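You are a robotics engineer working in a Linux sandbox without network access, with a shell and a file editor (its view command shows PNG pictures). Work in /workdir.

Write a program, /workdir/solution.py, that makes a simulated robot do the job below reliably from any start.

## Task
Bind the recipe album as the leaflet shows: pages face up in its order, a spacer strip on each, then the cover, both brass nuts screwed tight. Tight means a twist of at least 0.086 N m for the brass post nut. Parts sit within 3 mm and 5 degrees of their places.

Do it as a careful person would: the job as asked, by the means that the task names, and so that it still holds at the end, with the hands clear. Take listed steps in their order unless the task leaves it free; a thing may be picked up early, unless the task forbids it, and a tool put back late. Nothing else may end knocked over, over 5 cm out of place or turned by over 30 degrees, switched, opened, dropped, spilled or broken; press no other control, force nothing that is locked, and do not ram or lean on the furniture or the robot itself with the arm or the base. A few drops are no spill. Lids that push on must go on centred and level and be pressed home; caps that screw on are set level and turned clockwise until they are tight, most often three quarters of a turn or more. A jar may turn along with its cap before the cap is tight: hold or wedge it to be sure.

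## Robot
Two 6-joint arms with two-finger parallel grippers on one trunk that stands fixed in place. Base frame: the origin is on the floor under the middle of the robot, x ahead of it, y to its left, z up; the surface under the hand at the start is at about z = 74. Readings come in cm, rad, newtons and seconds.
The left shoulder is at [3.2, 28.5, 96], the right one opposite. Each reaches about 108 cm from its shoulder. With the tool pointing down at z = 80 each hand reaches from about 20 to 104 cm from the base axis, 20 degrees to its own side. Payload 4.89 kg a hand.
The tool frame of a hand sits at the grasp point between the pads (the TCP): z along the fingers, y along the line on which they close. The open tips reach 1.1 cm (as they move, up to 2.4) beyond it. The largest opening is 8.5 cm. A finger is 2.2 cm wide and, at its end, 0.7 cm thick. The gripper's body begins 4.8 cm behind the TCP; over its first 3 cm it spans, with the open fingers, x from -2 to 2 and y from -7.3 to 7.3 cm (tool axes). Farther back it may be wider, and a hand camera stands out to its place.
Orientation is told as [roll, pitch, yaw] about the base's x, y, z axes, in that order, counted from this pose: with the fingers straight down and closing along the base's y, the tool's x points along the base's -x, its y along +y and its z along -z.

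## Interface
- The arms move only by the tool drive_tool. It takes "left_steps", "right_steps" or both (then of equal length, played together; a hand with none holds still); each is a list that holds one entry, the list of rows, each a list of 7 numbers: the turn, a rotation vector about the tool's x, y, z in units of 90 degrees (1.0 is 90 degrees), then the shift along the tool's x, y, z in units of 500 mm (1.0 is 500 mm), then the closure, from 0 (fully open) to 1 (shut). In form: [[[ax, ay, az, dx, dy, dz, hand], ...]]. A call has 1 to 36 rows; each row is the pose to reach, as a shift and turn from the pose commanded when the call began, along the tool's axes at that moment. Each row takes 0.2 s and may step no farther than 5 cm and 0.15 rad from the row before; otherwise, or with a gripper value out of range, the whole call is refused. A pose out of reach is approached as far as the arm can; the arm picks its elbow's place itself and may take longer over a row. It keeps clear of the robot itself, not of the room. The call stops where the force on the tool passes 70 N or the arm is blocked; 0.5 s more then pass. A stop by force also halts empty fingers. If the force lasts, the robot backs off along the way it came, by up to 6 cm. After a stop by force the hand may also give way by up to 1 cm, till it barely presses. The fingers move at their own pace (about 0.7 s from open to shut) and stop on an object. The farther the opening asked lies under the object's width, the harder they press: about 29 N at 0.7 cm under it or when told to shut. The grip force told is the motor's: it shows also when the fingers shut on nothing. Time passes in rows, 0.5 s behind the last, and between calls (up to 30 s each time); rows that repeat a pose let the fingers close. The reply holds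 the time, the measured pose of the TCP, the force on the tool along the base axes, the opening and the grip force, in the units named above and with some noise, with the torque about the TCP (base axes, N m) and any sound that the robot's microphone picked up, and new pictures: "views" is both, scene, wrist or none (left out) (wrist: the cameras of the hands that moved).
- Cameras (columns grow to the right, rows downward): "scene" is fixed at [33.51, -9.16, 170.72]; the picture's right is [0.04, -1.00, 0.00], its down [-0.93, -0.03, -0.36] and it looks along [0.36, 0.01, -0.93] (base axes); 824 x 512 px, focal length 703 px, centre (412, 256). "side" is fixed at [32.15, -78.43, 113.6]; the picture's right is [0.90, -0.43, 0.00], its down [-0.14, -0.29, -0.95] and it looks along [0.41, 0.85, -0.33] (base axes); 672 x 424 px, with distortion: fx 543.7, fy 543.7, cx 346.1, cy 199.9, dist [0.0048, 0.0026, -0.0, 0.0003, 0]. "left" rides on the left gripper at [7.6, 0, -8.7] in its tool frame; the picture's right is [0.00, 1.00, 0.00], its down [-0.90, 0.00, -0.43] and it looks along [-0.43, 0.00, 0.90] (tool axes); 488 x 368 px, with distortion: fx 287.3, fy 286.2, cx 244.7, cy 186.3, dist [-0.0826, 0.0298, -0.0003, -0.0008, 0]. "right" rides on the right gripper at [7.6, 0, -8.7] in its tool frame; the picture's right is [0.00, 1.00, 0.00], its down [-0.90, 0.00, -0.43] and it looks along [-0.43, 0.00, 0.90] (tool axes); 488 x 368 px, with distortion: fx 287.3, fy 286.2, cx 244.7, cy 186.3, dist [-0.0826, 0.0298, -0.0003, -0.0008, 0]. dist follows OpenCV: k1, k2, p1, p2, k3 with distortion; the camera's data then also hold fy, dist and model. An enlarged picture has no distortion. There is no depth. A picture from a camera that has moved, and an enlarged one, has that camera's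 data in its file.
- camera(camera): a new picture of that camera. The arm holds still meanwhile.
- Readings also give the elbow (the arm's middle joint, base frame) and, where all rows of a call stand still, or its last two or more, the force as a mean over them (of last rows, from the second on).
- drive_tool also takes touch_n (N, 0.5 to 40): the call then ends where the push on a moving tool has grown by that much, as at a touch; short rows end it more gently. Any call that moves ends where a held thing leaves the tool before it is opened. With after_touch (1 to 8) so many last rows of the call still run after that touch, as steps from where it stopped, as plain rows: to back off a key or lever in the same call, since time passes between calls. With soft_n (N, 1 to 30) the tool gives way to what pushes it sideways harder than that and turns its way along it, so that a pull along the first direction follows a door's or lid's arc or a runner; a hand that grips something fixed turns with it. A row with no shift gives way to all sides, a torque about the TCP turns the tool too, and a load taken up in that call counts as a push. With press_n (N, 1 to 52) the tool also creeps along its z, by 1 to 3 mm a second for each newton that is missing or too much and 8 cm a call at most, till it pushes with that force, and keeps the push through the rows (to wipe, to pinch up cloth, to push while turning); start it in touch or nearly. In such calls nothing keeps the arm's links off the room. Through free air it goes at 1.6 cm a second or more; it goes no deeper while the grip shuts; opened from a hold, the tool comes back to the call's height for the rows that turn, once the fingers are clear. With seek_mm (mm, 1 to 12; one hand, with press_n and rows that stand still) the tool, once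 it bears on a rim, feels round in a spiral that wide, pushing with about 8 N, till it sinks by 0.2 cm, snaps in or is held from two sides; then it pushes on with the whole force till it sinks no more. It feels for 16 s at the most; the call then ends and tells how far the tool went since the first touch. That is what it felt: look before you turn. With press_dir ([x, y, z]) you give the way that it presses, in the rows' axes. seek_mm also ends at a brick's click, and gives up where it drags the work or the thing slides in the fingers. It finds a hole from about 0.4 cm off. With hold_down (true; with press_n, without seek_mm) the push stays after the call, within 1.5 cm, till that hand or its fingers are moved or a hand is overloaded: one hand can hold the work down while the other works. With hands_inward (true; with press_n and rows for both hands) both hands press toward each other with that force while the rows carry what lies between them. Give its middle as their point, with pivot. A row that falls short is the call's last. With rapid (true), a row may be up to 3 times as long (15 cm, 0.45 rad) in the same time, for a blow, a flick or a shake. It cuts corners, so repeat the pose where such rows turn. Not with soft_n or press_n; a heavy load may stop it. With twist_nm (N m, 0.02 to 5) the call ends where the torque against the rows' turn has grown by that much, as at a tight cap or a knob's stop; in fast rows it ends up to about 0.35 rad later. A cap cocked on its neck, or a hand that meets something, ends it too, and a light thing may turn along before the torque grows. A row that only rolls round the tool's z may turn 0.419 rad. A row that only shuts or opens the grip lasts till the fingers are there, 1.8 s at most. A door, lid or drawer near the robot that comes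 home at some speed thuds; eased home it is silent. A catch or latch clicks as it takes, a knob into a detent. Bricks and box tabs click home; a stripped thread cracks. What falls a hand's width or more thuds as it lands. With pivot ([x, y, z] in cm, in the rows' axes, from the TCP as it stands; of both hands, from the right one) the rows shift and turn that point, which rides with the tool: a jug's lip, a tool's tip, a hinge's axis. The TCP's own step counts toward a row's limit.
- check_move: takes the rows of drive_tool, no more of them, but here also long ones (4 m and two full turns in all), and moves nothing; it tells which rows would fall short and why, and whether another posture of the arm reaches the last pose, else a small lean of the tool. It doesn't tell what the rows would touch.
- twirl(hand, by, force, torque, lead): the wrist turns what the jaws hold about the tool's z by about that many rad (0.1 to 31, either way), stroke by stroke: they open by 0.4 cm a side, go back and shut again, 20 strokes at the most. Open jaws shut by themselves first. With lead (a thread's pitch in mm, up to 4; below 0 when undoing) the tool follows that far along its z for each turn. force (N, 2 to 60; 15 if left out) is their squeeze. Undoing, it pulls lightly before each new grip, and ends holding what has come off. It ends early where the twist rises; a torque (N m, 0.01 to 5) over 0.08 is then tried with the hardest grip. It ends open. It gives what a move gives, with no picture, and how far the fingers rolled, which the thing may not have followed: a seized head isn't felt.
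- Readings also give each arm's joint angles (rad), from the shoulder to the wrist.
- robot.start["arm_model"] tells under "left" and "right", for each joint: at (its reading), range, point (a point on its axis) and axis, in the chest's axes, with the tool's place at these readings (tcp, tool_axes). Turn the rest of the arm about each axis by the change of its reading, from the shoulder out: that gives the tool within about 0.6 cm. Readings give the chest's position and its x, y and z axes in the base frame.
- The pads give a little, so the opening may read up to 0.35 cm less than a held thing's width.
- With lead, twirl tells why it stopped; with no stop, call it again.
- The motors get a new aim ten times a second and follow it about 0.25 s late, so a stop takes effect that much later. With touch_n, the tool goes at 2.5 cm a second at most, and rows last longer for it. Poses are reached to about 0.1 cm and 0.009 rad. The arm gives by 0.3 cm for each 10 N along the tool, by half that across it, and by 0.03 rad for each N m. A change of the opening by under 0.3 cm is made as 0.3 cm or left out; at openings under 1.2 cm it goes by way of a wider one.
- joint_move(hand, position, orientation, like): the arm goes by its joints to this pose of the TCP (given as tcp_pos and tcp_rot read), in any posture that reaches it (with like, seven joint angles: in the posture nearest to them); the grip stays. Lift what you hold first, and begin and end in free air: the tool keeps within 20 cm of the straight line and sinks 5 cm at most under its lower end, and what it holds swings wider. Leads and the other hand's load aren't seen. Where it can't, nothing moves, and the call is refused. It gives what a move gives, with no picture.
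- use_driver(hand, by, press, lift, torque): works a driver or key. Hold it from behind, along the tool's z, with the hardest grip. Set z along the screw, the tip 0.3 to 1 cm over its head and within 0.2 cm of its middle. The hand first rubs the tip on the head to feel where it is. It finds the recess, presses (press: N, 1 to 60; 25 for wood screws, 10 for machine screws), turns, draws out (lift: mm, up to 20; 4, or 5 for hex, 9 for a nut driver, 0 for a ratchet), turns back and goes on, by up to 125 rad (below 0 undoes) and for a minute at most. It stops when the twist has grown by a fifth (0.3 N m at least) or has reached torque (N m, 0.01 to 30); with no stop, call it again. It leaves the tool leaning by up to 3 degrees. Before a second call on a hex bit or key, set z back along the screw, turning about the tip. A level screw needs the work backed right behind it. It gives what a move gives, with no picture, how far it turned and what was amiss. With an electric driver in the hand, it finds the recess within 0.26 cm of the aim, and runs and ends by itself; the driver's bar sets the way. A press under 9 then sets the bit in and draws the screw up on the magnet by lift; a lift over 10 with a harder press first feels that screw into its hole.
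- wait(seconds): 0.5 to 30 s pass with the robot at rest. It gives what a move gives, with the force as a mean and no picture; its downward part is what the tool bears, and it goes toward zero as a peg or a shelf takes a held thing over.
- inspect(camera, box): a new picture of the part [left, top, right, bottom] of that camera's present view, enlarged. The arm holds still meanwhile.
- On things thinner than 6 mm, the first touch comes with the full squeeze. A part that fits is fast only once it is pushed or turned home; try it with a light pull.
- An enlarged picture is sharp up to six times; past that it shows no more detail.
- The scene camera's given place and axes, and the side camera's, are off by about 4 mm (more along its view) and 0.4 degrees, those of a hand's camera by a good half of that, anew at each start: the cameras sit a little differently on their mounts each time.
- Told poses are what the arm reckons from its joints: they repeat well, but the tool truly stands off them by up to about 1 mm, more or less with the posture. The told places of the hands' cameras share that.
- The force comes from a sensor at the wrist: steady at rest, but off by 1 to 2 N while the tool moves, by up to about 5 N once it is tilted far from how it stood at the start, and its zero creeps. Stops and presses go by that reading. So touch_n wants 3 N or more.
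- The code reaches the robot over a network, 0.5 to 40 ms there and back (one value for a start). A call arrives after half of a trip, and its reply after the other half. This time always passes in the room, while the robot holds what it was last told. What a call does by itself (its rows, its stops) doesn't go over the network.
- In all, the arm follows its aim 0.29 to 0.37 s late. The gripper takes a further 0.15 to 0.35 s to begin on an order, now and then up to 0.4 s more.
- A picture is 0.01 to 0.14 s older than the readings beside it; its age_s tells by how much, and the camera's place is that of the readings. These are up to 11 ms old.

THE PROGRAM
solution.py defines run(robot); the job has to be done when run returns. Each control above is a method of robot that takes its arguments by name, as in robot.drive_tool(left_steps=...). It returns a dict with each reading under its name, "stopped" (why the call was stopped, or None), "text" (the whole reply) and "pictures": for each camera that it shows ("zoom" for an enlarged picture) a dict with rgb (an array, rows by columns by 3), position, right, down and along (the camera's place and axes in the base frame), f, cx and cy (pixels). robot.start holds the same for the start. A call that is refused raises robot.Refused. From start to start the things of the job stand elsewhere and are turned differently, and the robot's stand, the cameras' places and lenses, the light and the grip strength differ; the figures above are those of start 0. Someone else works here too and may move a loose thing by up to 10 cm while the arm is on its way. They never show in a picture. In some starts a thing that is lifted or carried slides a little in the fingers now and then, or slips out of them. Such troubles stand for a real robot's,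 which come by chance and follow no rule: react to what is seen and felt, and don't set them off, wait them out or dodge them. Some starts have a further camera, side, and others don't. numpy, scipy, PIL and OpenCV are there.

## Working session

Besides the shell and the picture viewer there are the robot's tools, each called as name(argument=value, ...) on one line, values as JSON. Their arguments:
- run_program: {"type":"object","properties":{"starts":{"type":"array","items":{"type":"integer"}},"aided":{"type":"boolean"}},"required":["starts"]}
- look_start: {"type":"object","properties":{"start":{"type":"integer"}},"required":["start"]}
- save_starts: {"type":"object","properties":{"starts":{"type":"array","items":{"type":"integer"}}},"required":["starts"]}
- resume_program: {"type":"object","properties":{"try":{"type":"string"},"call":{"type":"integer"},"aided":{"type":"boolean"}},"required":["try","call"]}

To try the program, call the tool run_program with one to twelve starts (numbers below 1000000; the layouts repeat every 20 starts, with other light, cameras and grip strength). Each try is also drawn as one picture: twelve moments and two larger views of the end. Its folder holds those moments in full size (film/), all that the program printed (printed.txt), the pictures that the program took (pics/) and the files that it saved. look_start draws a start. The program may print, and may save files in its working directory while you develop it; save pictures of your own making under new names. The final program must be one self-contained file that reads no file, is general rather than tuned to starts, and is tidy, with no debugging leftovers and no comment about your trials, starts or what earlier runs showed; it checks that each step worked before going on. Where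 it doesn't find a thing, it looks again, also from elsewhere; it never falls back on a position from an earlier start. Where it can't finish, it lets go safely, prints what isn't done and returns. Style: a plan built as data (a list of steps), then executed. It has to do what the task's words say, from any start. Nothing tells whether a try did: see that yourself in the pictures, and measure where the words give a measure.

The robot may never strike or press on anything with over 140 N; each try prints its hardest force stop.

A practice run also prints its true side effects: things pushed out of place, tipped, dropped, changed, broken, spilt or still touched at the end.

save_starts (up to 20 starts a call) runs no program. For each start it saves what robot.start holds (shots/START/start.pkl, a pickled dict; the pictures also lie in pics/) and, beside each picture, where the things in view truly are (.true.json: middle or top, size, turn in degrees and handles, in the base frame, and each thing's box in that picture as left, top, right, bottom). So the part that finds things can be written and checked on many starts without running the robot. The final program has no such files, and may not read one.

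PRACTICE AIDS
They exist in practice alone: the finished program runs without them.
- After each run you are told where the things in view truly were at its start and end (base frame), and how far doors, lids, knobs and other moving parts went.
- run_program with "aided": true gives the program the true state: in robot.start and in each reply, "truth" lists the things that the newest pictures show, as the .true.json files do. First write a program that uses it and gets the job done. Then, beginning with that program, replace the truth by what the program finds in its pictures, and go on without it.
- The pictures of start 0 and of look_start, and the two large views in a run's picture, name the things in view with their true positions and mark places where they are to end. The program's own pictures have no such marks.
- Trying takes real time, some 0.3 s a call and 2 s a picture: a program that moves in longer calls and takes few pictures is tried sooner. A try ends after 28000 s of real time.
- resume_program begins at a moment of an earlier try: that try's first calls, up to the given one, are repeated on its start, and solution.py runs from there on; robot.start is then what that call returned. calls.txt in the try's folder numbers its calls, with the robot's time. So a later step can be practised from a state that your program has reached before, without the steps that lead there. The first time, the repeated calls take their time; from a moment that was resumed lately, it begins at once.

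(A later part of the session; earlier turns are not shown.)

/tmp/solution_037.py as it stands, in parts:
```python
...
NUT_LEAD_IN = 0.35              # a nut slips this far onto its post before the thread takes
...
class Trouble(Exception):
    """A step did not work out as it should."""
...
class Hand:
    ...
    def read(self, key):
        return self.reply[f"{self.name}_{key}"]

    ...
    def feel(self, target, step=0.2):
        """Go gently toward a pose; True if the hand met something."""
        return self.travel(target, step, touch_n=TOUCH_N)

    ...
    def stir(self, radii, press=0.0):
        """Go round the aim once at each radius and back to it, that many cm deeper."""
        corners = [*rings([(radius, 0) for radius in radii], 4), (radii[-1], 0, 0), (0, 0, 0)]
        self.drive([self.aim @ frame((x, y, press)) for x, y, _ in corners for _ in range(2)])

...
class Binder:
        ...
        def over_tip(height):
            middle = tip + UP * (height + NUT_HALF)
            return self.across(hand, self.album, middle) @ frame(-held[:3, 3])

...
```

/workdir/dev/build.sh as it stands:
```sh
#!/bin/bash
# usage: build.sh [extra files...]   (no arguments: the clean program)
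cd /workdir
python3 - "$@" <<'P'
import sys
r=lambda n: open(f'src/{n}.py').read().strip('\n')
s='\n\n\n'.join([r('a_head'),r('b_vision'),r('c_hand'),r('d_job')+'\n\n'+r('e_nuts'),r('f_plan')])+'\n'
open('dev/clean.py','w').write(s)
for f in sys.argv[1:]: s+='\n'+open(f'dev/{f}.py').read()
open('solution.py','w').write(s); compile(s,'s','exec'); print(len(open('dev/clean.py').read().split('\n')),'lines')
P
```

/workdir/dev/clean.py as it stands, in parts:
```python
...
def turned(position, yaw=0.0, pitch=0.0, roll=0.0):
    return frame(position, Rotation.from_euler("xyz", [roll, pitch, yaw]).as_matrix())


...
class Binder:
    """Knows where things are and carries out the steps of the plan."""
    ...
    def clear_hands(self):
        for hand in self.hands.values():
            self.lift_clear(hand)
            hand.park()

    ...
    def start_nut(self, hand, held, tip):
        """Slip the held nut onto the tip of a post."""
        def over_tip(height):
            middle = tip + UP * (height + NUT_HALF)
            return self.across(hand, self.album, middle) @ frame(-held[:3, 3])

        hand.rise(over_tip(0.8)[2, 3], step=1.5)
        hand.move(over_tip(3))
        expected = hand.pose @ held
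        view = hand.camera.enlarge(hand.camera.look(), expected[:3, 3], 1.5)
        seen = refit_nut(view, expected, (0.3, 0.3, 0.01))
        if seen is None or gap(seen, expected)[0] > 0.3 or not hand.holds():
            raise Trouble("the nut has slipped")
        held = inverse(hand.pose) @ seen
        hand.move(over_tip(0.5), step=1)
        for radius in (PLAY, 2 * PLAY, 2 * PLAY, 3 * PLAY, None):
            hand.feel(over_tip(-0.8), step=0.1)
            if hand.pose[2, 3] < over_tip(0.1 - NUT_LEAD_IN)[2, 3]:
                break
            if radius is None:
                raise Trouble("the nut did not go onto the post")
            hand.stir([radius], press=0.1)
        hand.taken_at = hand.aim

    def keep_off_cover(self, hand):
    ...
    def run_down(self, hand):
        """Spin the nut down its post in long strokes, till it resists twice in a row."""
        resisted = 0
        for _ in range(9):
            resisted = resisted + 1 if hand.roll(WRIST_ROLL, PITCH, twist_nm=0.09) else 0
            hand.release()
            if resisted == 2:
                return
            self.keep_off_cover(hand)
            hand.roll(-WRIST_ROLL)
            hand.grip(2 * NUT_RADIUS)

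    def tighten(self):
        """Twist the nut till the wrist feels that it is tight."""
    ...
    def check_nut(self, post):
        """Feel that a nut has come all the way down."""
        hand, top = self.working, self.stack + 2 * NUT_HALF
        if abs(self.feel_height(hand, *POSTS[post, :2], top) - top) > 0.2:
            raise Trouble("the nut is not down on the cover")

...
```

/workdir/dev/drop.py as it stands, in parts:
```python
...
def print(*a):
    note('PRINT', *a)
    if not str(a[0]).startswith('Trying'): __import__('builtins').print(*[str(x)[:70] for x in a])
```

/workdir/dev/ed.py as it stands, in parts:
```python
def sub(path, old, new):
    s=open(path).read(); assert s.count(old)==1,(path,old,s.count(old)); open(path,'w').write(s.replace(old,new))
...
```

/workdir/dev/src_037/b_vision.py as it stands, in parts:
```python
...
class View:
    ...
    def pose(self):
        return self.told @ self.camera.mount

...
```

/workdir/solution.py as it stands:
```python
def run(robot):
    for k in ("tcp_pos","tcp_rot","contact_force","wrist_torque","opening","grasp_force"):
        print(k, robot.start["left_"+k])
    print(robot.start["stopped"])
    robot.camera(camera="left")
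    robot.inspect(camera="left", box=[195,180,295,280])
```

```bash
cd /workdir && python3 - <<'E'
exec(open('dev/ed.py').read())
sub(E,'''        """Slip the held nut onto the tip of a post."""
''','''        """Slip the held nut onto the tip of a post.

        From the first touch on it is not lifted again, for the album might come along.
        """
''')
sub(E,'''            hand.feel(over_tip(-0.8), step=0.1)
            if hand.pose[2, 3] < over_tip(0.1 - NUT_LEAD_IN)[2, 3]:
                break
            if radius is None:
                raise Trouble("the nut did not go onto the post")
            hand.stir([radius], press=0.1)
        hand.taken_at = hand.aim
''','''            hand.feel(over_tip(-0.8), step=0.1)
            hand.taken_at = hand.aim
            if radius is None or hand.pose[2, 3] < over_tip(0.1 - NUT_LEAD_IN)[2, 3]:
                return
            hand.stir([radius], press=0.1)
''')
sub(E,'''        """Spin the nut down its post in long strokes, till it resists twice in a row."""
''','''        """Spin the nut down in long strokes, till it resists twice in a row.

        Each new grip shows that the nut has stayed on its post.
        """
''')
E
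dev/build.sh; awk 'length>100' src/*.py; md5sum solution.py; diff /tmp/solution_037.py solution.py; cat src/b_vision.py
```

```text
1478 lines
22628a15c9c9b1fc62deb69b8e67f7ff  solution.py
1337c1337,1340
<         """Slip the held nut onto the tip of a post."""
---
>         """Slip the held nut onto the tip of a post.
> 
>         From the first touch on it is not lifted again, for the album might come along.
>         """
1353,1356c1356,1358
<             if hand.pose[2, 3] < over_tip(0.1 - NUT_LEAD_IN)[2, 3]:
<                 break
<             if radius is None:
<                 raise Trouble("the nut did not go onto the post")
---
>             hand.taken_at = hand.aim
>             if radius is None or hand.pose[2, 3] < over_tip(0.1 - NUT_LEAD_IN)[2, 3]:
>                 return
1358d1359
<         hand.taken_at = hand.aim
1364c1365,1368
<         """Spin the nut down its post in long strokes, till it resists twice in a row."""
---
>         """Spin the nut down in long strokes, till it resists twice in a row.
> 
>         Each new grip shows that the nut has stayed on its post.
>         """
# ---------------------------------------------------------------- seeing

SIDE_POINTS, END_POINTS = 12, 4     # places at which the edges of a sheet are looked for


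class Camera:
    """What is learnt about one camera: how it sits on its mount and how it shows grey."""

    def __init__(self, robot, name):
        self.robot, self.name = robot, name
        self.mount = np.eye(4)
        self.grey = np.array([0.0, 0.0, 4.5])

    def look(self):
        return View(self.robot.camera(camera=self.name)["pictures"][self.name], self)

    def enlarge(self, view, point, radius):
        """An enlarged picture round a point; view is a whole picture from the same place."""
        size = np.array(view.rgb.shape[1::-1])
        half = size * np.clip(radius * view.scale(point) / size[1], 1 / 12, 0.5)
        middle = np.clip(view.pixels(point), half, size - half)
        box = [int(round(v)) for v in (*(middle - half), *(middle + half))]
        return View(self.robot.inspect(camera=self.name, box=box)["pictures"]["zoom"], self)

    def balance(self, view, board):
        """Take the grey from the free lanes of the board."""
        lanes = [(x, y, 0) for x in np.arange(-12, 13) for y in np.arange(-14, 15)
                 if x > 5 or abs(y) > 9]
        tones = view.tones(view.colours(carried(board, lanes)))
        tones = tones[tones[:, 2] > -1.0]
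        if len(tones) < 20:
            raise Trouble("the board is not in view")
        self.grey = self.grey + np.median(tones, axis=0)


class View:
    """One picture and the way in which it maps the room."""

    def __init__(self, picture, camera):
        self.camera = camera
        self.rgb = np.asarray(picture["rgb"], np.float32)
        axes = np.column_stack([picture[key] for key in ("right", "down", "along")])
        self.told = frame(picture["position"], axes)
        self.focal = np.array([picture["f"], picture.get("fy", picture["f"])])
        self.centre = np.array([picture["cx"], picture["cy"]])
        self.distortion = picture.get("dist", np.zeros(5))

    @property
    def pose(self):
        return self.told @ self.camera.mount

    @property
    def eye(self):
        return self.pose[:3, 3]

    def scale(self, point):
        """Pixels for each cm at a point."""
        return self.focal[0] / carried(inverse(self.pose), point)[2]

    def pixels(self, points):
        seen = carried(inverse(self.pose), points)
        depth = np.maximum(seen[..., 2], 0.1)
        x, y = seen[..., 0] / depth, seen[..., 1] / depth
        k1, k2, p1, p2, k3 = self.distortion
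        r = np.minimum(x * x + y * y, 1.5)
        bulge = 1 + r * (k1 + r * (k2 + r * k3))
        bent = [x * bulge + 2 * p1 * x * y + p2 * (r + 2 * x * x),
                y * bulge + 2 * p2 * x * y + p1 * (r + 2 * y * y)]
        return np.stack(bent, axis=-1) * self.focal + self.centre

    def ray(self, pixel):
        """The line of sight through a pixel of an enlarged picture."""
        return self.pose[:3, :3] @ unit(np.append((pixel - self.centre) / self.focal, 1))

    def onto(self, plane, points):
        """Where the lines of sight through points meet a frame's xy plane, in that frame."""
        eye, points = carried(inverse(plane), self.eye), carried(inverse(plane), points)
        return eye + (points - eye) * eye[2] / (eye[2] - points[..., 2:])

    def sample(self, pixels):
        """Colours at pixels; black outside the picture."""
        grid = np.clip(pixels, -9, 9999).astype(np.float32).reshape(len(pixels), -1, 2)
        return cv2.remap(self.rgb, grid, None, cv2.INTER_LINEAR).reshape(*pixels.shape[:-1], 3)

    def colours(self, points):
        return self.sample(self.pixels(points))

    def tones(self, colours):
        red, green, blue = np.moveaxis(np.log(colours + 10.0), -1, 0)
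        return np.stack([red - green, blue - green, green], axis=-1) - self.camera.grey


def yellowness(tones):
    """Near 0 for grey, red and brown, 0.25 for wood, 0.5 for brass."""
    red, blue = np.exp(tones[..., 0]), np.exp(tones[..., 1])
    return (np.minimum(red, 1) - blue) / np.maximum(red, 1)


def likeness(tones, colour, as_seen=None):
    """How well tones fit a named colour, from 0 to 1; as_seen is its tone in this picture."""
    if colour == "dark":
        return np.clip((np.percentile(tones[..., 2], 75) - tones[..., 2] - 0.15) / 0.35, 0, 1)
    if colour == "brass":
        return np.clip((yellowness(tones) - 0.27) / 0.15, 0, 1)
    usual, spread = COLOURS[colour]
    off = (tones - (usual if as_seen is None else as_seen)) / spread
    return np.exp(-0.5 * np.sum(off ** 2, axis=-1))


def find_pattern(view, pattern, window, half, yaws, cell, count=1):
    """The best places for a pattern in the window's xy plane, as (score, pose) pairs."""
    xs, ys = (np.arange(-h, h + cell / 2, cell) for h in half)
    grid = np.stack(np.meshgrid(xs, ys, [0.0], indexing="ij"), axis=-1)[:, :, 0]
    tones = view.tones(view.colours(carried(window, grid)))
    pattern = [entry for entry in pattern if entry[1]]
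    maps = {colour: likeness(tones, colour).astype(np.float32) for colour, _, _ in pattern}
    corner = np.abs([box for _, _, box in pattern]).max(axis=0)
    steps = int(np.hypot(corner[:2].max(), corner[2:].max()) / cell) + 1
    dx, dy = np.mgrid[-steps:steps + 1, -steps:steps + 1].astype(np.float32) * cell

    def inside(values, low, high):
        return np.clip(np.minimum(values - low, high - values) / cell + 0.5, 0, 1)

    best, best_yaw = np.full(grid.shape[:2], -9.0), np.zeros(grid.shape[:2])
    for yaw in yaws:
        x, y = dx * np.cos(yaw) + dy * np.sin(yaw), dy * np.cos(yaw) - dx * np.sin(yaw)
        kernels = dict.fromkeys(maps, 0.0)
        for colour, weight, (x0, x1, y0, y1) in pattern:
            box = inside(x, x0, x1) * inside(y, y0, y1)
            kernels[colour] = kernels[colour] + weight * box / box.sum()
        score = sum(cv2.filter2D(maps[c], -1, kernels[c], borderType=cv2.BORDER_REPLICATE)
                    for c in maps)
        best_yaw[score > best] = yaw
        best = np.maximum(best, score)

    found = []
    for _ in range(count):
        peak = np.unravel_index(np.argmax(best), best.shape)
        place = turned(grid[peak], best_yaw[peak])
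        found.append((best[peak], window @ place))
        off = np.abs(carried(inverse(place), grid))
        best[(off[..., 0] < corner[:2].max()) & (off[..., 1] < corner[2:].max())] = -9
    return found


def sheet_outline(kind, pose, eye):
    """Points round a sheet's coloured face and their outward directions, in its frame."""
    low, high = kind.face
    sides = [((x, y, 0), (way, 0, 0)) for x, way in ((low, -1), (high, 1))
             for y in np.linspace(-6.7, 6.7, SIDE_POINTS)]
    ends = [((x, way * HALF_LENGTH, 0), (0, way, 0)) for way in (-1, 1)
            for x in np.linspace(low + 0.45, high - 0.45, END_POINTS)]
    points, outward = np.array(sides + ends, float).transpose(1, 0, 2)
    flank_shows = np.sum((carried(inverse(pose), eye) - points) * outward, axis=1) > 0
    printed = (outward[:, 0] > 0) & (high < kind.width / 2)
    points[flank_shows & ~printed, 2] = -kind.thick / 2
    return points, outward


def face_tones(view, pose, points):
    """The tone of a sheet's face round each point: one hue, but light and shade as they fall."""
    nearby = points[:, None] + np.outer(np.linspace(-1, 1, 5), (0, 1, 0))
    tones = view.tones(view.colours(carried(pose, nearby.clip(-7, 7))))
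    face = np.median(tones, axis=1)
    face[:, :2] = np.median(face[:, :2], axis=0)
    return face


def sheet_edges(view, kind, pose, points, outward, span):
    """Look across each outline point for the edge: its offset, and whether there is one."""
    offsets = np.linspace(-span, span, 81 if span > 0.3 else 21)
    lengthwise = np.linspace(-0.2, 0.2, 5)[:, None] * np.cross(UP, outward)[:, None, None]
    probes = points[:, None, None] + offsets[:, None, None] * outward[:, None, None] + lengthwise
    colours = view.colours(carried(pose, probes))
    in_picture = colours.any(axis=(2, 3))
    colours = colours.mean(axis=2)
    own = np.minimum(2 * likeness(view.tones(colours), kind.colour,
                                  face_tones(view, pose, points - 0.7 * outward)[:, None]), 1)
    between = (offsets[1:] + offsets[:-1]) / 2
    if span > 0.3:
        width = int(0.25 / (offsets[1] - offsets[0]))
        kernel = np.concatenate([np.arange(1, width + 1), -np.arange(width, 0, -1)])[None]
        drop = cv2.filter2D(own, -1, 2 * kernel / np.abs(kernel).sum(),
                            borderType=cv2.BORDER_REPLICATE)[:, 1:]
        best = np.argmax(drop - 0.15 * np.abs(between) / span, axis=1)
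        rows = np.arange(len(points))
        beyond = in_picture[rows, np.minimum(best + width, len(between))]
        return between[best], (drop[rows, best] > 0.3) & beyond
    contrast = colours[:, :3].mean(axis=1) - colours[:, -3:].mean(axis=1)
    fall = np.maximum(np.einsum("psc,pc->ps", -np.diff(colours, axis=1), contrast), 1e-6) ** 3
    clear = (own[:, :3].mean(axis=1) - own[:, -3:].mean(axis=1) > 0.25) & in_picture[:, -1]
    return fall @ between / fall.sum(axis=1), clear


def soften(misses):
    """Residuals for least squares in which outliers count little."""
    return misses / (1 + (misses / 2) ** 2) ** 0.4


def best_fit(misses, start, slack, noise):
    """The parameters that make the misses small and themselves stay within about slack."""
    return least_squares(lambda trial: np.append(soften(misses(trial) / noise), trial / slack),
                         start, x_scale=slack, max_nfev=20).x


def fit_sheet(views, kind, guess, slack):
    """Fit a sheet's pose to its edges: the share of its sides and ends that fits, and the pose.

    slack is how far each of its six freedoms may be off. A seventh is the number of pixels
    by which a bright thing looks larger than it is.
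    """
    def sighting(view, pose, span):
        points, outward = sheet_outline(kind, pose, view.eye)
        offsets, clear = sheet_edges(view, kind, pose, points, outward, span)
        edges, beside = (view.pixels(carried(pose, points + offsets[:, None] * outward + aside))
                         for aside in (0, 0.1 * np.cross(outward, UP)))
        return view, points[clear], edges[clear], unit(square_to(beside - edges))[clear]

    def misses(trial):
        pose = guess @ nudge(trial[:6])
        return np.concatenate([np.sum((view.pixels(carried(pose, points)) - edges) * across, axis=1)
                               + trial[6] for view, points, edges, across in sightings]) / scale

    change, scale = np.zeros(7), views[0].scale(guess[:3, 3])
    for span in (1.2, 0.5, 0.2, 0.16):
        sightings = [sighting(view, guess @ nudge(change[:6]), span) for view in views]
        change = best_fit(misses, change, np.append(slack, 0.3), span / 6)
    at_end = np.concatenate([np.abs(points[:, 1]) == HALF_LENGTH for _, points, _, _ in sightings])
    weights = np.where(at_end, 0.2 / END_POINTS, 0.3 / SIDE_POINTS) / len(views)
    return weights @ np.exp(-(misses(change) / 0.08) ** 4), guess @ nudge(change[:6])


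def locate_sheet(views, kind, rough):
    """The pose of a sheet that may lean on something, from two pictures; None if it isn't there."""
    leans = sorted(itertools.product((0, -0.4, 0.4), (0, -0.2, 0.2), (0, 1.5, 3.5)),
                   key=np.count_nonzero)
    fits, slack = [], np.array([1, 1, 1, 0.15, 0.007 * kind.width ** 2, 0.1])
    for pitch, roll, rise in leans:
        window = raised(rough, rise) @ turned((0, 0, 0), 0, pitch, roll)
        _, guess = find_pattern(views[-1], kind.pattern, window, (kind.width / 2 + 2.5, 11),
                                np.radians(np.arange(-9, 10, 1.5)), 0.2)[0]
        fits.append(fit_sheet(views, kind, guess, slack))
        if fits[-1][0] > 0.8:
            break
    share, sheet = max(fits, key=lambda fit: fit[0])
    return sheet if share > 0.5 else None


def brass_blob(view, point, radius):
    """Outline pixels of the brass spot of about that radius which lies nearest to a point."""
    size = radius * view.scale(point)
    colours = cv2.GaussianBlur(view.rgb, (0, 0), 1.5)
    tones = view.tones(colours)
    glare = (colours[..., 1] > 195) & (tones[..., 0] < 0.12)
    mask = yellowness(tones) > np.where(glare, 0.2, 0.38)
    disc = cv2.getStructuringElement(cv2.MORPH_ELLIPSE, (int(size / 4) | 1,) * 2)
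    mask = cv2.morphologyEx(mask.astype(np.uint8), cv2.MORPH_CLOSE, disc)
    mask = cv2.morphologyEx(mask, cv2.MORPH_OPEN, disc)
    hulls = [cv2.convexHull(c) for c in
             cv2.findContours(mask, cv2.RETR_EXTERNAL, cv2.CHAIN_APPROX_SIMPLE)[0]]
    hulls = [h[:, 0].astype(float) for h in hulls
             if 0.45 < cv2.contourArea(h) / (np.pi * size ** 2) < 2.0]
    return min(hulls, key=lambda h: np.linalg.norm(h.mean(axis=0) - view.pixels(point)),
               default=None)


def silhouette(view, body, count=40):
    """Evenly spaced pixels round a convex body, with their outward directions."""
    hull = cv2.convexHull(view.pixels(body).astype(np.float32))[:, 0]
    loop = np.vstack([hull, hull[:1]])
    run = np.append(0, np.cumsum(np.linalg.norm(np.diff(loop, axis=0), axis=1)))
    marks = (np.arange(count) + 0.5) * run[-1] / count
    pixels = np.column_stack([np.interp(marks, run, loop[:, i]) for i in (0, 1)])
    tangents = unit(np.diff(loop, axis=0)[np.searchsorted(run, marks) - 1])
    outward = square_to(tangents)
    return pixels, outward * np.sign(np.sum(outward * (pixels - hull.mean(axis=0))))


def brass_edges(view, pixels, outward, span):
    """Where the brass ends near these silhouette pixels: edge pixels and their directions."""
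    offsets = np.arange(-int(span) - 2, int(span) + 3.0)
    lengthwise = np.arange(-2, 3)[:, None] * square_to(outward)[:, None, None]
    probes = pixels[:, None, None] + offsets[:, None, None] * outward[:, None, None] + lengthwise
    yellow = yellowness(view.tones(view.sample(probes).mean(axis=2)))
    fall = cv2.GaussianBlur(yellow[:, :-4] - yellow[:, 4:], (5, 1), 1.0)
    clear = fall.max(axis=1) > 0.06
    edges = pixels + offsets[2:-2][fall.argmax(axis=1), None] * outward
    return edges[clear], outward[clear]


def overhang(view, body, edges, outward):
    """How far a body's silhouette stands out over the edges that were seen, in cm."""
    reach = (view.pixels(body) @ outward.T).max(axis=0) - np.sum(edges * outward, axis=1)
    return reach / view.scale(body[0])


def post_edges(view, tip):
    """The edges round the top of the post whose tip is expected near this point."""
    body, scale = POST_BODY + tip, view.scale(tip)
    pixels, outward = silhouette(view, body)
    upward = unit(view.pixels(tip) - view.pixels(tip - UP))
    free = outward @ upward > -0.2
    yellow = yellowness(view.tones(cv2.GaussianBlur(view.rgb, (0, 0), 0.03 * scale)))
    yellow = np.clip(yellow, 0.2, 0.5).astype(np.float32)
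    shifts = np.mgrid[-30:31, -30:31].reshape(2, -1).T * 0.025 * scale

    def level(offset):
        probes = shifts[:, None] + (pixels + offset * scale * outward)[free]
        return cv2.remap(yellow, probes.astype(np.float32), None, cv2.INTER_LINEAR,
                         borderMode=cv2.BORDER_REPLICATE).mean(axis=1)

    score = level(-0.06) - level(0.06)
    if score.max() < 0.06:
        raise Trouble("a post is not where it should be")
    return brass_edges(view, pixels[free] + shifts[score.argmax()], outward[free], 0.06 * scale)


def fit_nut(views, guess, slack):
    """Fit a nut's pose to its silhouettes: the share of them that fits, and the pose.

    slack is how far it may be off along and about the base's axes.
    """
    def moved(change):
        return frame(guess[:3, 3]) @ nudge(change) @ frame(rotation=guess[:3, :3])

    def misses(trial):
        body = carried(moved(trial), NUT_BODY)
        return np.concatenate([overhang(v, body, *e) for v, e in zip(views, edges)])

    change = np.zeros(6)
    for span in (0.35, 0.15, 0.08):
        body = carried(moved(change), NUT_BODY)
        edges = [brass_edges(v, *silhouette(v, body), span * v.scale(body[0])) for v in views]
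        change = best_fit(misses, change, slack, span / 6)
    return np.exp(-(misses(change) / 0.04) ** 2).sum() / (40 * len(views)), moved(change)


def refit_nut(view, nut, slack):
    """A nut's pose, shifted to fit one more picture; None if it doesn't fit."""
    share, nut = fit_nut([view], nut, np.append(slack, [1e-3] * 3))
    return nut if share > 0.4 else None


def shows_hole(view, nut):
    """Whether the face of a nut that its z points out of has the threaded hole."""
    middle, rim = (view.tones(view.colours(carried(nut, rings([(r, NUT_HALF) for r in radii]))))
                   for radii in ((0.06, 0.12, 0.18), (0.4, 0.5, 0.6)))
    return np.abs(middle - np.median(rim, axis=0))[:, 2].mean() > 0.15


def locate_nut(views, near):
    """The pose of a nut from enlarged pictures taken from two sides; None if there is none."""
    blobs = [brass_blob(view, near, NUT_RADIUS) for view in views]
    if any(blob is None for blob in blobs):
        return None
    rays = [v.ray((b.min(axis=0) + b.max(axis=0)) / 2) for v, b in zip(views, blobs)]
    across = [np.eye(3) - np.outer(ray, ray) for ray in rays]
    centre = np.linalg.solve(sum(across), sum(a @ v.eye for a, v in zip(across, views)))
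    axes = [UP, *rings([(0.5, 0.87)], 6), *rings([(1, 0)], 12)[:6]]
    share, nut = max((fit_nut(views, along_axis(centre, axis), np.full(6, 0.5)) for axis in axes),
                     key=lambda fit: fit[0])
    if share < 0.45:
        return None
    over = turned((0, 0, 0), roll=np.pi)
    view, face = max(itertools.product(views, (nut, nut @ over)),
                     key=lambda pair: unit(pair[0].eye - centre) @ pair[1][:3, 2])
    return face @ over if shows_hole(view, face) else face


def locate_leaflet(view, board):
    """The leaflet's pose: from the middle of its foot, x up its slope, z out of its face."""
    table = raised(board, -BOARD_THICK)
    leaflet = table @ turned((BOARD_HALF[0] + 3, 0, 0), pitch=-LEAFLET_LEAN)
    for half, cell in (((45, 50), 0.4), ((34, 34), 0.2)):
        score, seen = find_pattern(view, LEAFLET_PATTERN, leaflet, half,
                                   np.radians(np.arange(-12, 12.1, 1)) * cell / 0.4, cell)[0]
        left, right = view.onto(table, carried(seen, [(0, 15, 0), (0, -15, 0)]))
        yaw = np.arctan2(right[0] - left[0], left[1] - right[1])
        leaflet = table @ turned((left + right) / 2, yaw, -LEAFLET_LEAN)
    if score < 0.6:
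        raise Trouble("the leaflet is not in view")
    return leaflet


def read_order(view, leaflet):
    """The colours of the pages in the order in which the leaflet's steps add them."""
    panel = np.mgrid[-3:3:0.15, -6:6:0.15, 0:1].transpose(1, 2, 3, 0)[:, :, 0]
    tones = [view.tones(view.colours(carried(leaflet, panel + (x, y, 0))))
             for x, y in LEAFLET_PAGES]
    shares = [{c: np.mean(likeness(t, c) > 0.3) for c in PAGE_COLOURS} for t in tones]
    order = max(itertools.permutations(PAGE_COLOURS),
                key=lambda colours: np.prod([s[c] for s, c in zip(shares, colours)]))
    if min(s[c] for s, c in zip(shares, order)) < 0.03:
        raise Trouble("the leaflet's pages can't be made out")
    return order
```

```bash
cd /workdir && cat > dev/r215.py <<'E'

def run(robot):
    b = Binder(robot); h = b.hands['left']
    b.album = turned((64.03, 0.92, 76.52), -0.012); h.album_z = 76.52; b.stack = 2.24
    b.board = turned((63, 1, 75.1)); b.working = h
    h.opening = 0.55; h.taken_at = h.aim; h.free_force = h.read('contact_force')
    b.run_down(h); b.tighten(); print(h.reply['stopped'])
    b.check_nut(1); b.clear_hands(); print('ok')
E
dev/build.sh r215
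```

```text
1478 lines
```

resume_program(try="038_start215", call=664)

```text
start 215: the program ran to its end; ended at 1184 s after 42 calls; force stops 0; side effects: none; picture: runs/041_start215/film.png
truly, at the start (base frame, cm): red recipe page middle [72.7, 24.0, 76.1], turned -90.0 degrees; spacer strip middle [55.5, 1.0, 76.0], turned -90.0 degrees; yellow recipe page middle [72.7, -22.0, 76.1], turned -90.0 degrees; spacer strip middle [51.0, 1.0, 76.0], turned -90.0 degrees; teal recipe page middle [53.3, 24.0, 76.1], turned -90.0 degrees; spacer strip middle [55.5, -22.0, 76.0], turned -90.0 degrees; pink recipe page middle [63.0, 24.0, 76.1], turned -90.0 degrees; spacer strip middle [51.0, -22.0, 76.0], turned -90.0 degrees; album title cover middle [63.5, -22.0, 76.0], turned -90.0 degrees; brass post nut middle [79.6, 13.5, 74.8], turned -99.0 degrees; brass post nut middle [69.6, 2.8, 75.6], turned -6.0 degrees; album leaflet middle [91.9, -7.8, 87.3], turned -92.0 degrees; album back cover middle [64.0, 1.0, 77.9], turned -90.0 degrees; grey project board middle [63.0, 1.0, 75.5], turned -90.0 degrees
truly, at the end (base frame, cm): red recipe page middle [64.0, 0.9, 76.8], turned -91.0 degrees; yellow recipe page middle [64.0, 1.0, 77.3], turned -91.0 degrees; spacer strip middle [66.1, 0.9, 77.4], turned -91.0 degrees; teal recipe page middle [64.1, 0.9, 77.8], turned -91.0 degrees; spacer strip middle [66.0, 0.9, 77.9], turned -91.0 degrees; pink recipe page middle [64.1, 0.9, 78.3], turned -91.0 degrees; spacer strip middle [66.0, 0.9, 78.4], turned -91.0 degrees; album title cover middle [64.1, 1.0, 78.6], turned -91.0 degrees; brass post nut middle [66.1, 5.9, 79.3], turned 150.0 degrees; brass post nut middle [66.0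, -4.1, 79.3], turned -110.0 degrees
the twist at the wrist rose to the torque asked for
ok
```

```bash
cd /workdir && dev/build.sh && md5sum solution.py && cp -r src dev/src_042 && tail -15 solution.py && grep -n "not lifted again" solution.py
```

```text
1478 lines
22628a15c9c9b1fc62deb69b8e67f7ff  solution.py
            return [step.aim for step in plan[index:]]
    return []


def run(robot):
    binder = Binder(robot)
    if execute(binder, PREPARATION):
        undone = ["bind the album"]
    else:
        undone = execute(binder, binding_plan(binder.order))
    undone += execute(binder, FINISH)
    if undone:
        print("Not done: " + "; ".join(undone) + ".")
    else:
        print("The album is bound: " + ", ".join(binder.order) + ", the cover, both nuts tight.")
1339:        From the first touch on it is not lifted again, for the album might come along.
```

run_program(starts=[215,230,231,232,233,234,235,236,237,238,239])

```text
start 215: the program ran to its end; ended at 961 s after 564 calls; force stops 0; side effects: none; picture: runs/042_start215/film.png
truly, at the start (base frame, cm): red recipe page middle [72.7, 24.0, 76.1], turned -90.0 degrees; spacer strip middle [55.5, 1.0, 76.0], turned -90.0 degrees; yellow recipe page middle [72.7, -22.0, 76.1], turned -90.0 degrees; spacer strip middle [51.0, 1.0, 76.0], turned -90.0 degrees; teal recipe page middle [53.3, 24.0, 76.1], turned -90.0 degrees; spacer strip middle [55.5, -22.0, 76.0], turned -90.0 degrees; pink recipe page middle [63.0, 24.0, 76.1], turned -90.0 degrees; spacer strip middle [51.0, -22.0, 76.0], turned -90.0 degrees; album title cover middle [63.5, -22.0, 76.0], turned -90.0 degrees; brass post nut middle [79.6, 13.5, 74.8], turned -99.0 degrees; brass post nut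 middle [69.6, 2.8, 75.6], turned -6.0 degrees; album leaflet middle [91.9, -7.8, 87.3], turned -92.0 degrees; album back cover middle [64.0, 1.0, 77.9], turned -90.0 degrees; grey project board middle [63.0, 1.0, 75.5], turned -90.0 degrees
truly, at the end (base frame, cm): red recipe page middle [64.0, 0.9, 76.8], turned -91.0 degrees; spacer strip middle [66.0, 0.9, 76.9], turned -91.0 degrees; yellow recipe page middle [64.0, 1.0, 77.3], turned -90.0 degrees; spacer strip middle [66.0, 1.0, 77.4], turned -90.0 degrees; teal recipe page middle [64.1, 1.0, 77.8], turned -91.0 degrees; spacer strip middle [66.0, 1.0, 77.9], turned -90.0 degrees; pink recipe page middle [64.1, 0.9, 78.3], turned -90.0 degrees; spacer strip middle [66.0, 1.0, 78.4], turned -90.0 degrees; album title cover middle [64.0, 1.0, 78.7], turned -91.0 degrees; brass post nut middle [66.1, 5.9, 79.3], turned 147.0 degrees; brass post nut middle [66.0, -4.1, 79.3], turned 104.0 degrees
The album is bound: red, yellow, teal, pink, the cover, both nuts tight.

start 230: the program ran to its end; ended at 810 s after 499 calls; force stops 0; side effects: none; picture: runs/042_start230/film.png
truly, at the start (base frame, cm): red recipe page middle [77.7, 24.0, 76.1], turned -90.0 degrees; spacer strip middle [60.5, 1.0, 76.0], turned -90.0 degrees; yellow recipe page middle [77.7, -22.0, 76.1], turned -90.0 degrees; spacer strip middle [56.0, 1.0, 76.0], turned -90.0 degrees; teal recipe page middle [58.3, 24.0, 76.1], turned -90.0 degrees; spacer strip middle [60.5, -22.0, 76.0], turned -90.0 degrees; pink recipe page middle [68.0, 24.0, 76.1], turned -90.0 degrees; spacer strip middle [56.0, -22.0, 76.0], turned -90.0 degrees; album title cover middle [68.5, -22.0, 76.0], turned -90.0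 degrees; brass post nut middle [77.4, -11.8, 75.6], turned 167.0 degrees; brass post nut middle [78.6, 10.7, 75.6], turned -44.0 degrees; album back cover middle [69.0, 1.0, 77.9], turned -90.0 degrees; grey project board middle [68.0, 1.0, 75.5], turned -90.0 degrees
truly, at the end (base frame, cm): red recipe page middle [69.0, 0.9, 76.8], turned -90.0 degrees; spacer strip middle [71.0, 0.9, 76.9], turned -90.0 degrees; yellow recipe page middle [69.0, 0.9, 77.3], turned -90.0 degrees; spacer strip middle [71.0, 1.0, 77.4], turned -90.0 degrees; teal recipe page middle [69.0, 0.9, 77.8], turned -90.0 degrees; spacer strip middle [71.1, 1.0, 77.9], turned -90.0 degrees; pink recipe page middle [69.0, 0.9, 78.3], turned -90.0 degrees; spacer strip middle [71.1, 1.0, 78.4], turned -90.0 degrees; album title cover middle [69.0, 1.0, 78.7], turned -90.0 degrees; brass post nut middle [71.1, -4.1, 79.3], turned -117.0 degrees; brass post nut middle [71.0, 5.9, 79.3], turned -152.0 degrees
The album is bound: red, yellow, teal, pink, the cover, both nuts tight.

start 231: the program ran to its end; ended at 859 s after 531 calls; force stops 0; side effects: none; picture: runs/042_start231/film.png
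truly, at the start (base frame, cm): red recipe page middle [72.7, 24.0, 76.1], turned -90.0 degrees; spacer strip middle [55.5, 1.0, 76.0], turned -90.0 degrees; yellow recipe page middle [72.7, -22.0, 76.1], turned -90.0 degrees; spacer strip middle [51.0, 1.0, 76.0], turned -90.0 degrees; teal recipe page middle [53.3, 24.0, 76.1], turned -90.0 degrees; spacer strip middle [55.5, -22.0, 76.0], turned -90.0 degrees; pink recipe page middle [63.0, 24.0, 76.1], turned -90.0 degrees; spacer strip middle [51.0, -22.0, 76.0], turned -90.0 degrees; album title cover middle [63.5, -22.0, 76.0], turned -90.0 degrees; brass post nut middle [79.2, 17.6, 74.5], turned -30.0 degrees; brass post nut middle [65.1, -9.6, 75.6], turned -135.0 degrees; album back cover middle [64.0, 1.0, 77.9], turned -90.0 degrees; grey project board middle [63.0, 1.0, 75.5], turned -90.0 degrees
truly, at the end (base frame, cm): red recipe page middle [64.0, 1.1, 76.8], turned -91.0 degrees; spacer strip middle [66.0, 1.0, 76.9], turned -91.0 degrees; yellow recipe page middle [64.1, 1.1, 77.3], turned -91.0 degrees; spacer strip middle [66.0, 1.0, 77.4], turned -90.0 degrees; teal recipe page middle [64.1, 1.1, 77.8], turned -91.0 degrees; spacer strip middle [66.0, 1.1, 77.9], turned -91.0 degrees; pink recipe page middle [64.1, 1.1, 78.3], turned -91.0 degrees; spacer strip middle [66.0, 1.1, 78.4], turned -91.0 degrees; album title cover middle [64.0, 1.1, 78.7], turned -91.0 degrees; brass post nut middle [66.1, 6.1, 79.3], turned -136.0 degrees; brass post nut middle [66.0, -3.9, 79.3], turned -128.0 degrees
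The album is bound: red, yellow, teal, pink, the cover, both nuts tight.

start 232: the program ran to its end; ended at 855 s after 509 calls; force stops 0; side effects: none; picture: runs/042_start232/film.png
truly, at the start (base frame, cm): red recipe page middle [82.7, 24.0, 76.1], turned -90.0 degrees; spacer strip middle [65.5, 1.0, 76.0], turned -90.0 degrees; yellow recipe page middle [82.7, -22.0, 76.1], turned -90.0 degrees; spacer strip middle [61.0, 1.0, 76.0], turned -90.0 degrees; teal recipe page middle [63.3, 24.0, 76.1], turned -90.0 degrees; spacer strip middle [65.5, -22.0, 76.0], turned -90.0 degrees; pink recipe page middle [73.0, 24.0, 76.1], turned -90.0 degrees; spacer strip middle [61.0, -22.0, 76.0], turned -90.0 degrees; album title cover middle [73.5, -22.0, 76.0], turned -90.0 degrees; brass post nut middle [87.3, -11.0, 75.6], turned -58.0 degrees; brass post nut middle [81.6, -7.8, 75.6], turned 78.0 degrees; album back cover middle [74.0, 1.0, 77.9], turned -90.0 degrees; grey project board middle [73.0, 1.0, 75.5], turned -90.0 degrees
truly, at the end (base frame, cm): red recipe page middle [74.1, 1.0, 76.8], turned -90.0 degrees; spacer strip middle [76.1, 1.0, 76.9], turned -90.0 degrees; yellow recipe page middle [74.0, 1.0, 77.3], turned -89.0 degrees; spacer strip middle [76.0, 1.0, 77.4], turned -89.0 degrees; teal recipe page middle [74.1, 1.0, 77.8], turned -90.0 degrees; spacer strip middle [76.0, 1.0, 77.9], turned -90.0 degrees; pink recipe page middle [74.0, 1.0, 78.3], turned -90.0 degrees; spacer strip middle [76.1, 1.0, 78.4], turned -90.0 degrees; album title cover middle [74.1, 1.0, 78.7], turned -90.0 degrees; brass post nut middle [76.0, 6.0, 79.3], turned 17.0 degrees; brass post nut middle [76.1, -4.0, 79.3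], turned 155.0 degrees
The album is bound: red, yellow, teal, pink, the cover, both nuts tight.

start 233: the program ran to its end; ended at 877 s after 525 calls; force stops 0; side effects: none; picture: runs/042_start233/film.png
truly, at the start (base frame, cm): red recipe page middle [72.7, 24.0, 76.1], turned -90.0 degrees; spacer strip middle [55.5, 1.0, 76.0], turned -90.0 degrees; yellow recipe page middle [72.7, -22.0, 76.1], turned -90.0 degrees; spacer strip middle [51.0, 1.0, 76.0], turned -90.0 degrees; teal recipe page middle [53.3, 24.0, 76.1], turned -90.0 degrees; spacer strip middle [55.5, -22.0, 76.0], turned -90.0 degrees; pink recipe page middle [63.0, 24.0, 76.1], turned -90.0 degrees; spacer strip middle [51.0, -22.0, 76.0], turned -90.0 degrees; album title cover middle [63.5, -22.0, 76.0], turned -90.0 degrees; brass post nut middle [60.7, 11.3, 75.6], turned -39.0 degrees; brass post nut middle [74.7, -10.3, 75.6], turned 38.0 degrees; album back cover middle [64.0, 1.0, 77.9], turned -90.0 degrees; grey project board middle [63.0, 1.0, 75.5], turned -90.0 degrees
truly, at the end (base frame, cm): red recipe page middle [64.0, 0.9, 76.8], turned -90.0 degrees; spacer strip middle [66.0, 0.9, 76.9], turned -90.0 degrees; yellow recipe page middle [64.1, 1.0, 77.3], turned -90.0 degrees; spacer strip middle [66.0, 1.0, 77.4], turned -90.0 degrees; teal recipe page middle [64.1, 1.0, 77.8], turned -90.0 degrees; spacer strip middle [66.1, 1.0, 77.9], turned -90.0 degrees; pink recipe page middle [64.1, 1.0, 78.3], turned -89.0 degrees; spacer strip middle [66.1, 1.0, 78.4], turned -89.0 degrees; album title cover middle [64.1, 1.0, 78.7], turned -90.0 degrees; brass post nut middle [66.1, -4.0, 79.3], turned -68.0 degrees; brass post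 nut middle [66.0, 6.0, 79.3], turned 108.0 degrees
The album is bound: red, yellow, teal, pink, the cover, both nuts tight.

start 234: the program ran to its end; ended at 896 s after 549 calls; force stops 0; side effects: none; picture: runs/042_start234/film.png
truly, at the start (base frame, cm): red recipe page middle [77.7, 24.0, 76.1], turned -90.0 degrees; spacer strip middle [60.5, 1.0, 76.0], turned -90.0 degrees; yellow recipe page middle [77.7, -22.0, 76.1], turned -90.0 degrees; spacer strip middle [56.0, 1.0, 76.0], turned -90.0 degrees; teal recipe page middle [58.3, 24.0, 76.1], turned -90.0 degrees; spacer strip middle [60.5, -22.0, 76.0], turned -90.0 degrees; pink recipe page middle [68.0, 24.0, 76.1], turned -90.0 degrees; spacer strip middle [56.0, -22.0, 76.0], turned -90.0 degrees; album title cover middle [68.5, -22.0, 76.0], turned -90.0 degrees; brass post nut middle [71.9, 12.0, 75.6], turned 50.0 degrees; brass post nut middle [75.4, -0.8, 75.6], turned -80.0 degrees; album back cover middle [69.0, 1.0, 77.9], turned -90.0 degrees; grey project board middle [68.0, 1.0, 75.5], turned -90.0 degrees
truly, at the end (base frame, cm): red recipe page middle [69.0, 1.0, 76.8], turned -91.0 degrees; spacer strip middle [71.0, 0.9, 76.9], turned -91.0 degrees; yellow recipe page middle [69.0, 0.9, 77.3], turned -91.0 degrees; spacer strip middle [70.9, 1.0, 77.4], turned -91.0 degrees; teal recipe page middle [68.9, 0.9, 77.8], turned -91.0 degrees; spacer strip middle [70.9, 0.9, 77.9], turned -91.0 degrees; pink recipe page middle [69.0, 0.9, 78.3], turned -91.0 degrees; spacer strip middle [70.9, 0.9, 78.4], turned -91.0 degrees; album title cover middle [69.0, 1.0, 78.7], turned -91.0 degrees; brass post nut middle [70.9, -4.1, 79.3], turned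 -111.0 degrees; brass post nut middle [71.0, 5.9, 79.3], turned -2.0 degrees
The album is bound: red, yellow, teal, pink, the cover, both nuts tight.

start 235: the program ran to its end; ended at 935 s after 565 calls; force stops 0; side effects: none; picture: runs/042_start235/film.png
truly, at the start (base frame, cm): red recipe page middle [72.7, 24.0, 76.1], turned -90.0 degrees; spacer strip middle [55.5, 1.0, 76.0], turned -90.0 degrees; yellow recipe page middle [72.7, -22.0, 76.1], turned -90.0 degrees; spacer strip middle [51.0, 1.0, 76.0], turned -90.0 degrees; teal recipe page middle [53.3, 24.0, 76.1], turned -90.0 degrees; spacer strip middle [55.5, -22.0, 76.0], turned -90.0 degrees; pink recipe page middle [63.0, 24.0, 76.1], turned -90.0 degrees; spacer strip middle [51.0, -22.0, 76.0], turned -90.0 degrees; album title cover middle [63.5, -22.0, 76.0], turned -90.0 degrees; brass post nut middle [79.6, 13.5, 74.8], turned -99.0 degrees; brass post nut middle [69.6, 2.8, 75.6], turned -6.0 degrees; album back cover middle [64.0, 1.0, 77.9], turned -90.0 degrees; grey project board middle [63.0, 1.0, 75.5], turned -90.0 degrees; album leaflet middle [91.9, -7.8, 87.3], turned -92.0 degrees
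truly, at the end (base frame, cm): red recipe page middle [64.0, 1.0, 76.8], turned -91.0 degrees; spacer strip middle [66.0, 0.9, 76.9], turned -91.0 degrees; yellow recipe page middle [63.9, 1.0, 77.3], turned -91.0 degrees; spacer strip middle [66.0, 1.0, 77.4], turned -91.0 degrees; teal recipe page middle [63.9, 1.0, 77.8], turned -91.0 degrees; spacer strip middle [66.0, 1.0, 77.9], turned -91.0 degrees; pink recipe page middle [64.0, 1.0, 78.3], turned -91.0 degrees; spacer strip middle [66.0, 1.0, 78.4], turned -91.0 degrees; album title cover middle [64.0, 1.0, 78.7], turned -91.0 degrees; brass post nut middle [66.1, 6.0, 79.3], turned 148.0 degrees; brass post nut middle [65.9, -4.0, 79.3], turned 100.0 degrees
The album is bound: red, yellow, teal, pink, the cover, both nuts tight.

start 236: the program ran to its end; ended at 890 s after 523 calls; force stops 0; side effects: none; picture: runs/042_start236/film.png
truly, at the start (base frame, cm): red recipe page middle [82.7, 29.0, 76.1], turned -90.0 degrees; spacer strip middle [65.5, 6.0, 76.0], turned -90.0 degrees; yellow recipe page middle [82.7, -17.0, 76.1], turned -90.0 degrees; spacer strip middle [61.0, 6.0, 76.0], turned -90.0 degrees; teal recipe page middle [63.3, 29.0, 76.1], turned -90.0 degrees; spacer strip middle [65.5, -17.0, 76.0], turned -90.0 degrees; pink recipe page middle [73.0, 29.0, 76.1], turned -90.0 degrees; spacer strip middle [61.0, -17.0, 76.0], turned -90.0 degrees; album title cover middle [73.5, -17.0, 76.0], turned -90.0 degrees; brass post nut middle [81.3, 7.6, 75.6], turned 89.0 degrees; brass post nut middle [89.5, -1.1, 74.5], turned 46.0 degrees; album back cover middle [74.0, 6.0, 77.9], turned -90.0 degrees; grey project board middle [73.0, 6.0, 75.5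], turned -90.0 degrees
truly, at the end (base frame, cm): red recipe page middle [74.0, 5.9, 76.8], turned -90.0 degrees; spacer strip middle [76.0, 5.9, 76.9], turned -89.0 degrees; yellow recipe page middle [74.1, 5.9, 77.3], turned -89.0 degrees; spacer strip middle [76.1, 5.9, 77.4], turned -89.0 degrees; teal recipe page middle [74.1, 6.0, 77.8], turned -90.0 degrees; spacer strip middle [76.1, 5.9, 77.9], turned -89.0 degrees; pink recipe page middle [74.0, 5.9, 78.3], turned -89.0 degrees; spacer strip middle [76.0, 5.9, 78.4], turned -89.0 degrees; album title cover middle [74.1, 6.0, 78.6], turned -89.0 degrees; brass post nut middle [76.1, 0.9, 79.3], turned -7.0 degrees; brass post nut middle [76.0, 10.9, 79.3], turned -60.0 degrees
The album is bound: red, yellow, teal, pink, the cover, both nuts tight.

start 237: the program ran to its end; ended at 887 s after 521 calls; force stops 0; side effects: none; picture: runs/042_start237/film.png
truly, at the start (base frame, cm): red recipe page middle [77.7, 29.0, 76.1], turned -90.0 degrees; spacer strip middle [60.5, 6.0, 76.0], turned -90.0 degrees; yellow recipe page middle [77.7, -17.0, 76.1], turned -90.0 degrees; spacer strip middle [56.0, 6.0, 76.0], turned -90.0 degrees; teal recipe page middle [58.3, 29.0, 76.1], turned -90.0 degrees; spacer strip middle [60.5, -17.0, 76.0], turned -90.0 degrees; pink recipe page middle [68.0, 29.0, 76.1], turned -90.0 degrees; spacer strip middle [56.0, -17.0, 76.0], turned -90.0 degrees; album title cover middle [68.5, -17.0, 76.0], turned -90.0 degrees; brass post nut middle [84.5, -3.2, 74.5], turned -48.0 degrees; brass post nut middle [80.4, -7.1, 75.6], turned -37.0 degrees; album back cover middle [69.0, 6.0, 77.9], turned -90.0 degrees; grey project board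 middle [68.0, 6.0, 75.5], turned -90.0 degrees
truly, at the end (base frame, cm): red recipe page middle [69.1, 6.0, 76.8], turned -90.0 degrees; spacer strip middle [71.1, 6.0, 76.9], turned -90.0 degrees; yellow recipe page middle [69.1, 6.0, 77.3], turned -90.0 degrees; spacer strip middle [71.1, 6.0, 77.4], turned -90.0 degrees; teal recipe page middle [69.0, 6.0, 77.8], turned -90.0 degrees; spacer strip middle [71.1, 6.0, 77.9], turned -90.0 degrees; pink recipe page middle [69.1, 6.0, 78.3], turned -90.0 degrees; spacer strip middle [71.1, 6.0, 78.4], turned -90.0 degrees; album title cover middle [69.1, 6.0, 78.7], turned -90.0 degrees; brass post nut middle [71.1, 11.0, 79.3], turned 29.0 degrees; brass post nut middle [71.1, 1.0, 79.3], turned 41.0 degrees
The album is bound: red, yellow, teal, pink, the cover, both nuts tight.

start 238: the program ran to its end; ended at 968 s after 597 calls; force stops 0; side effects: none; picture: runs/042_start238/film.png
truly, at the start (base frame, cm): red recipe page middle [82.7, 19.0, 76.1], turned -90.0 degrees; spacer strip middle [65.5, -4.0, 76.0], turned -90.0 degrees; yellow recipe page middle [82.7, -27.0, 76.1], turned -90.0 degrees; spacer strip middle [61.0, -4.0, 76.0], turned -90.0 degrees; teal recipe page middle [63.3, 19.0, 76.1], turned -90.0 degrees; spacer strip middle [65.5, -27.0, 76.0], turned -90.0 degrees; pink recipe page middle [73.0, 19.0, 76.1], turned -90.0 degrees; spacer strip middle [61.0, -27.0, 76.0], turned -90.0 degrees; album title cover middle [73.5, -27.0, 76.0], turned -90.0 degrees; brass post nut middle [90.9, 12.9, 74.8], turned -10.0 degrees; brass post nut middle [87.8, -9.9, 75.6], turned -172.0 degrees; album back cover middle [74.0, -4.0, 77.9], turned -90.0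 degrees; grey project board middle [73.0, -4.0, 75.5], turned -90.0 degrees
truly, at the end (base frame, cm): red recipe page middle [74.0, -4.1, 76.8], turned -90.0 degrees; spacer strip middle [76.0, -4.1, 76.9], turned -90.0 degrees; yellow recipe page middle [74.1, -4.0, 77.3], turned -90.0 degrees; spacer strip middle [76.0, -4.0, 77.4], turned -90.0 degrees; teal recipe page middle [74.0, -4.0, 77.8], turned -91.0 degrees; spacer strip middle [76.0, -4.0, 77.9], turned -90.0 degrees; pink recipe page middle [74.0, -4.0, 78.3], turned -90.0 degrees; spacer strip middle [76.1, -4.0, 78.4], turned -90.0 degrees; album title cover middle [74.1, -4.0, 78.6], turned -90.0 degrees; brass post nut middle [76.1, 1.0, 79.3], turned -92.0 degrees; brass post nut middle [76.0, -9.0, 79.3], turned -62.0 degrees
Trying to screw a nut onto the right post: the move was stopped in row 10 (right hand): the held thing left the tool.
The album is bound: red, yellow, teal, pink, the cover, both nuts tight.

start 239: the program ran to its end; ended at 933 s after 569 calls; force stops 0; side effects: none; picture: runs/042_start239/film.png
truly, at the start (base frame, cm): red recipe page middle [82.7, 34.0, 76.1], turned -90.0 degrees; spacer strip middle [65.5, 11.0, 76.0], turned -90.0 degrees; yellow recipe page middle [82.7, -12.0, 76.1], turned -90.0 degrees; spacer strip middle [61.0, 11.0, 76.0], turned -90.0 degrees; teal recipe page middle [63.3, 34.0, 76.1], turned -90.0 degrees; spacer strip middle [65.5, -12.0, 76.0], turned -90.0 degrees; pink recipe page middle [73.0, 34.0, 76.1], turned -90.0 degrees; spacer strip middle [61.0, -12.0, 76.0], turned -90.0 degrees; album title cover middle [73.5, -12.0, 76.0], turned -90.0 degrees; brass post nut middle [91.8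, 30.1, 74.8], turned 48.0 degrees; brass post nut middle [81.5, 1.9, 75.6], turned 150.0 degrees; album back cover middle [74.0, 11.0, 77.9], turned -90.0 degrees; grey project board middle [73.0, 11.0, 75.5], turned -90.0 degrees
truly, at the end (base frame, cm): red recipe page middle [74.0, 11.0, 76.8], turned -90.0 degrees; spacer strip middle [76.1, 11.0, 76.9], turned -90.0 degrees; yellow recipe page middle [74.1, 11.0, 77.3], turned -90.0 degrees; spacer strip middle [76.0, 11.0, 77.4], turned -90.0 degrees; teal recipe page middle [74.1, 10.9, 77.8], turned -90.0 degrees; spacer strip middle [76.0, 11.0, 77.9], turned -90.0 degrees; pink recipe page middle [74.1, 11.0, 78.3], turned -90.0 degrees; spacer strip middle [76.1, 11.0, 78.4], turned -90.0 degrees; album title cover middle [74.1, 11.0, 78.7], turned -90.0 degrees; brass post nut middle [76.1, 16.0, 79.3], turned 27.0 degrees; brass post nut middle [76.1, 6.0, 79.3], turned 53.0 degrees
The album is bound: red, yellow, teal, pink, the cover, both nuts tight.
```

```bash
cd /workdir && for d in runs/042_*; do echo -n "$d twirls=$(grep -c twirl $d/calls.txt) "; cmp -s $d/solution.py solution.py && echo same; done; grep -nE "open\(|pickle|truth|import " solution.py; python3 - <<'E'
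from PIL import Image
import glob
ds=sorted(glob.glob('runs/042_*'))
W=Image.new('RGB',(1920,900))
for i,d in enumerate(ds):
    f=sorted(glob.glob(d+'/film/*.png'))[-1]
    W.paste(Image.open(f).convert('RGB').resize((480,300)),(i%4*480,i//4*300))
W.save('/tmp/ends042.png')
E
```

```text
runs/042_start215 twirls=2 same
runs/042_start230 twirls=2 same
runs/042_start231 twirls=2 same
runs/042_start232 twirls=2 same
runs/042_start233 twirls=2 same
runs/042_start234 twirls=2 same
runs/042_start235 twirls=2 same
runs/042_start236 twirls=2 same
runs/042_start237 twirls=2 same
runs/042_start238 twirls=2 same
runs/042_start239 twirls=2 same
7:import itertools
8:from collections import namedtuple
10:import cv2
11:import numpy as np
12:from scipy.optimize import least_squares
13:from scipy.spatial.transform import Rotation
```

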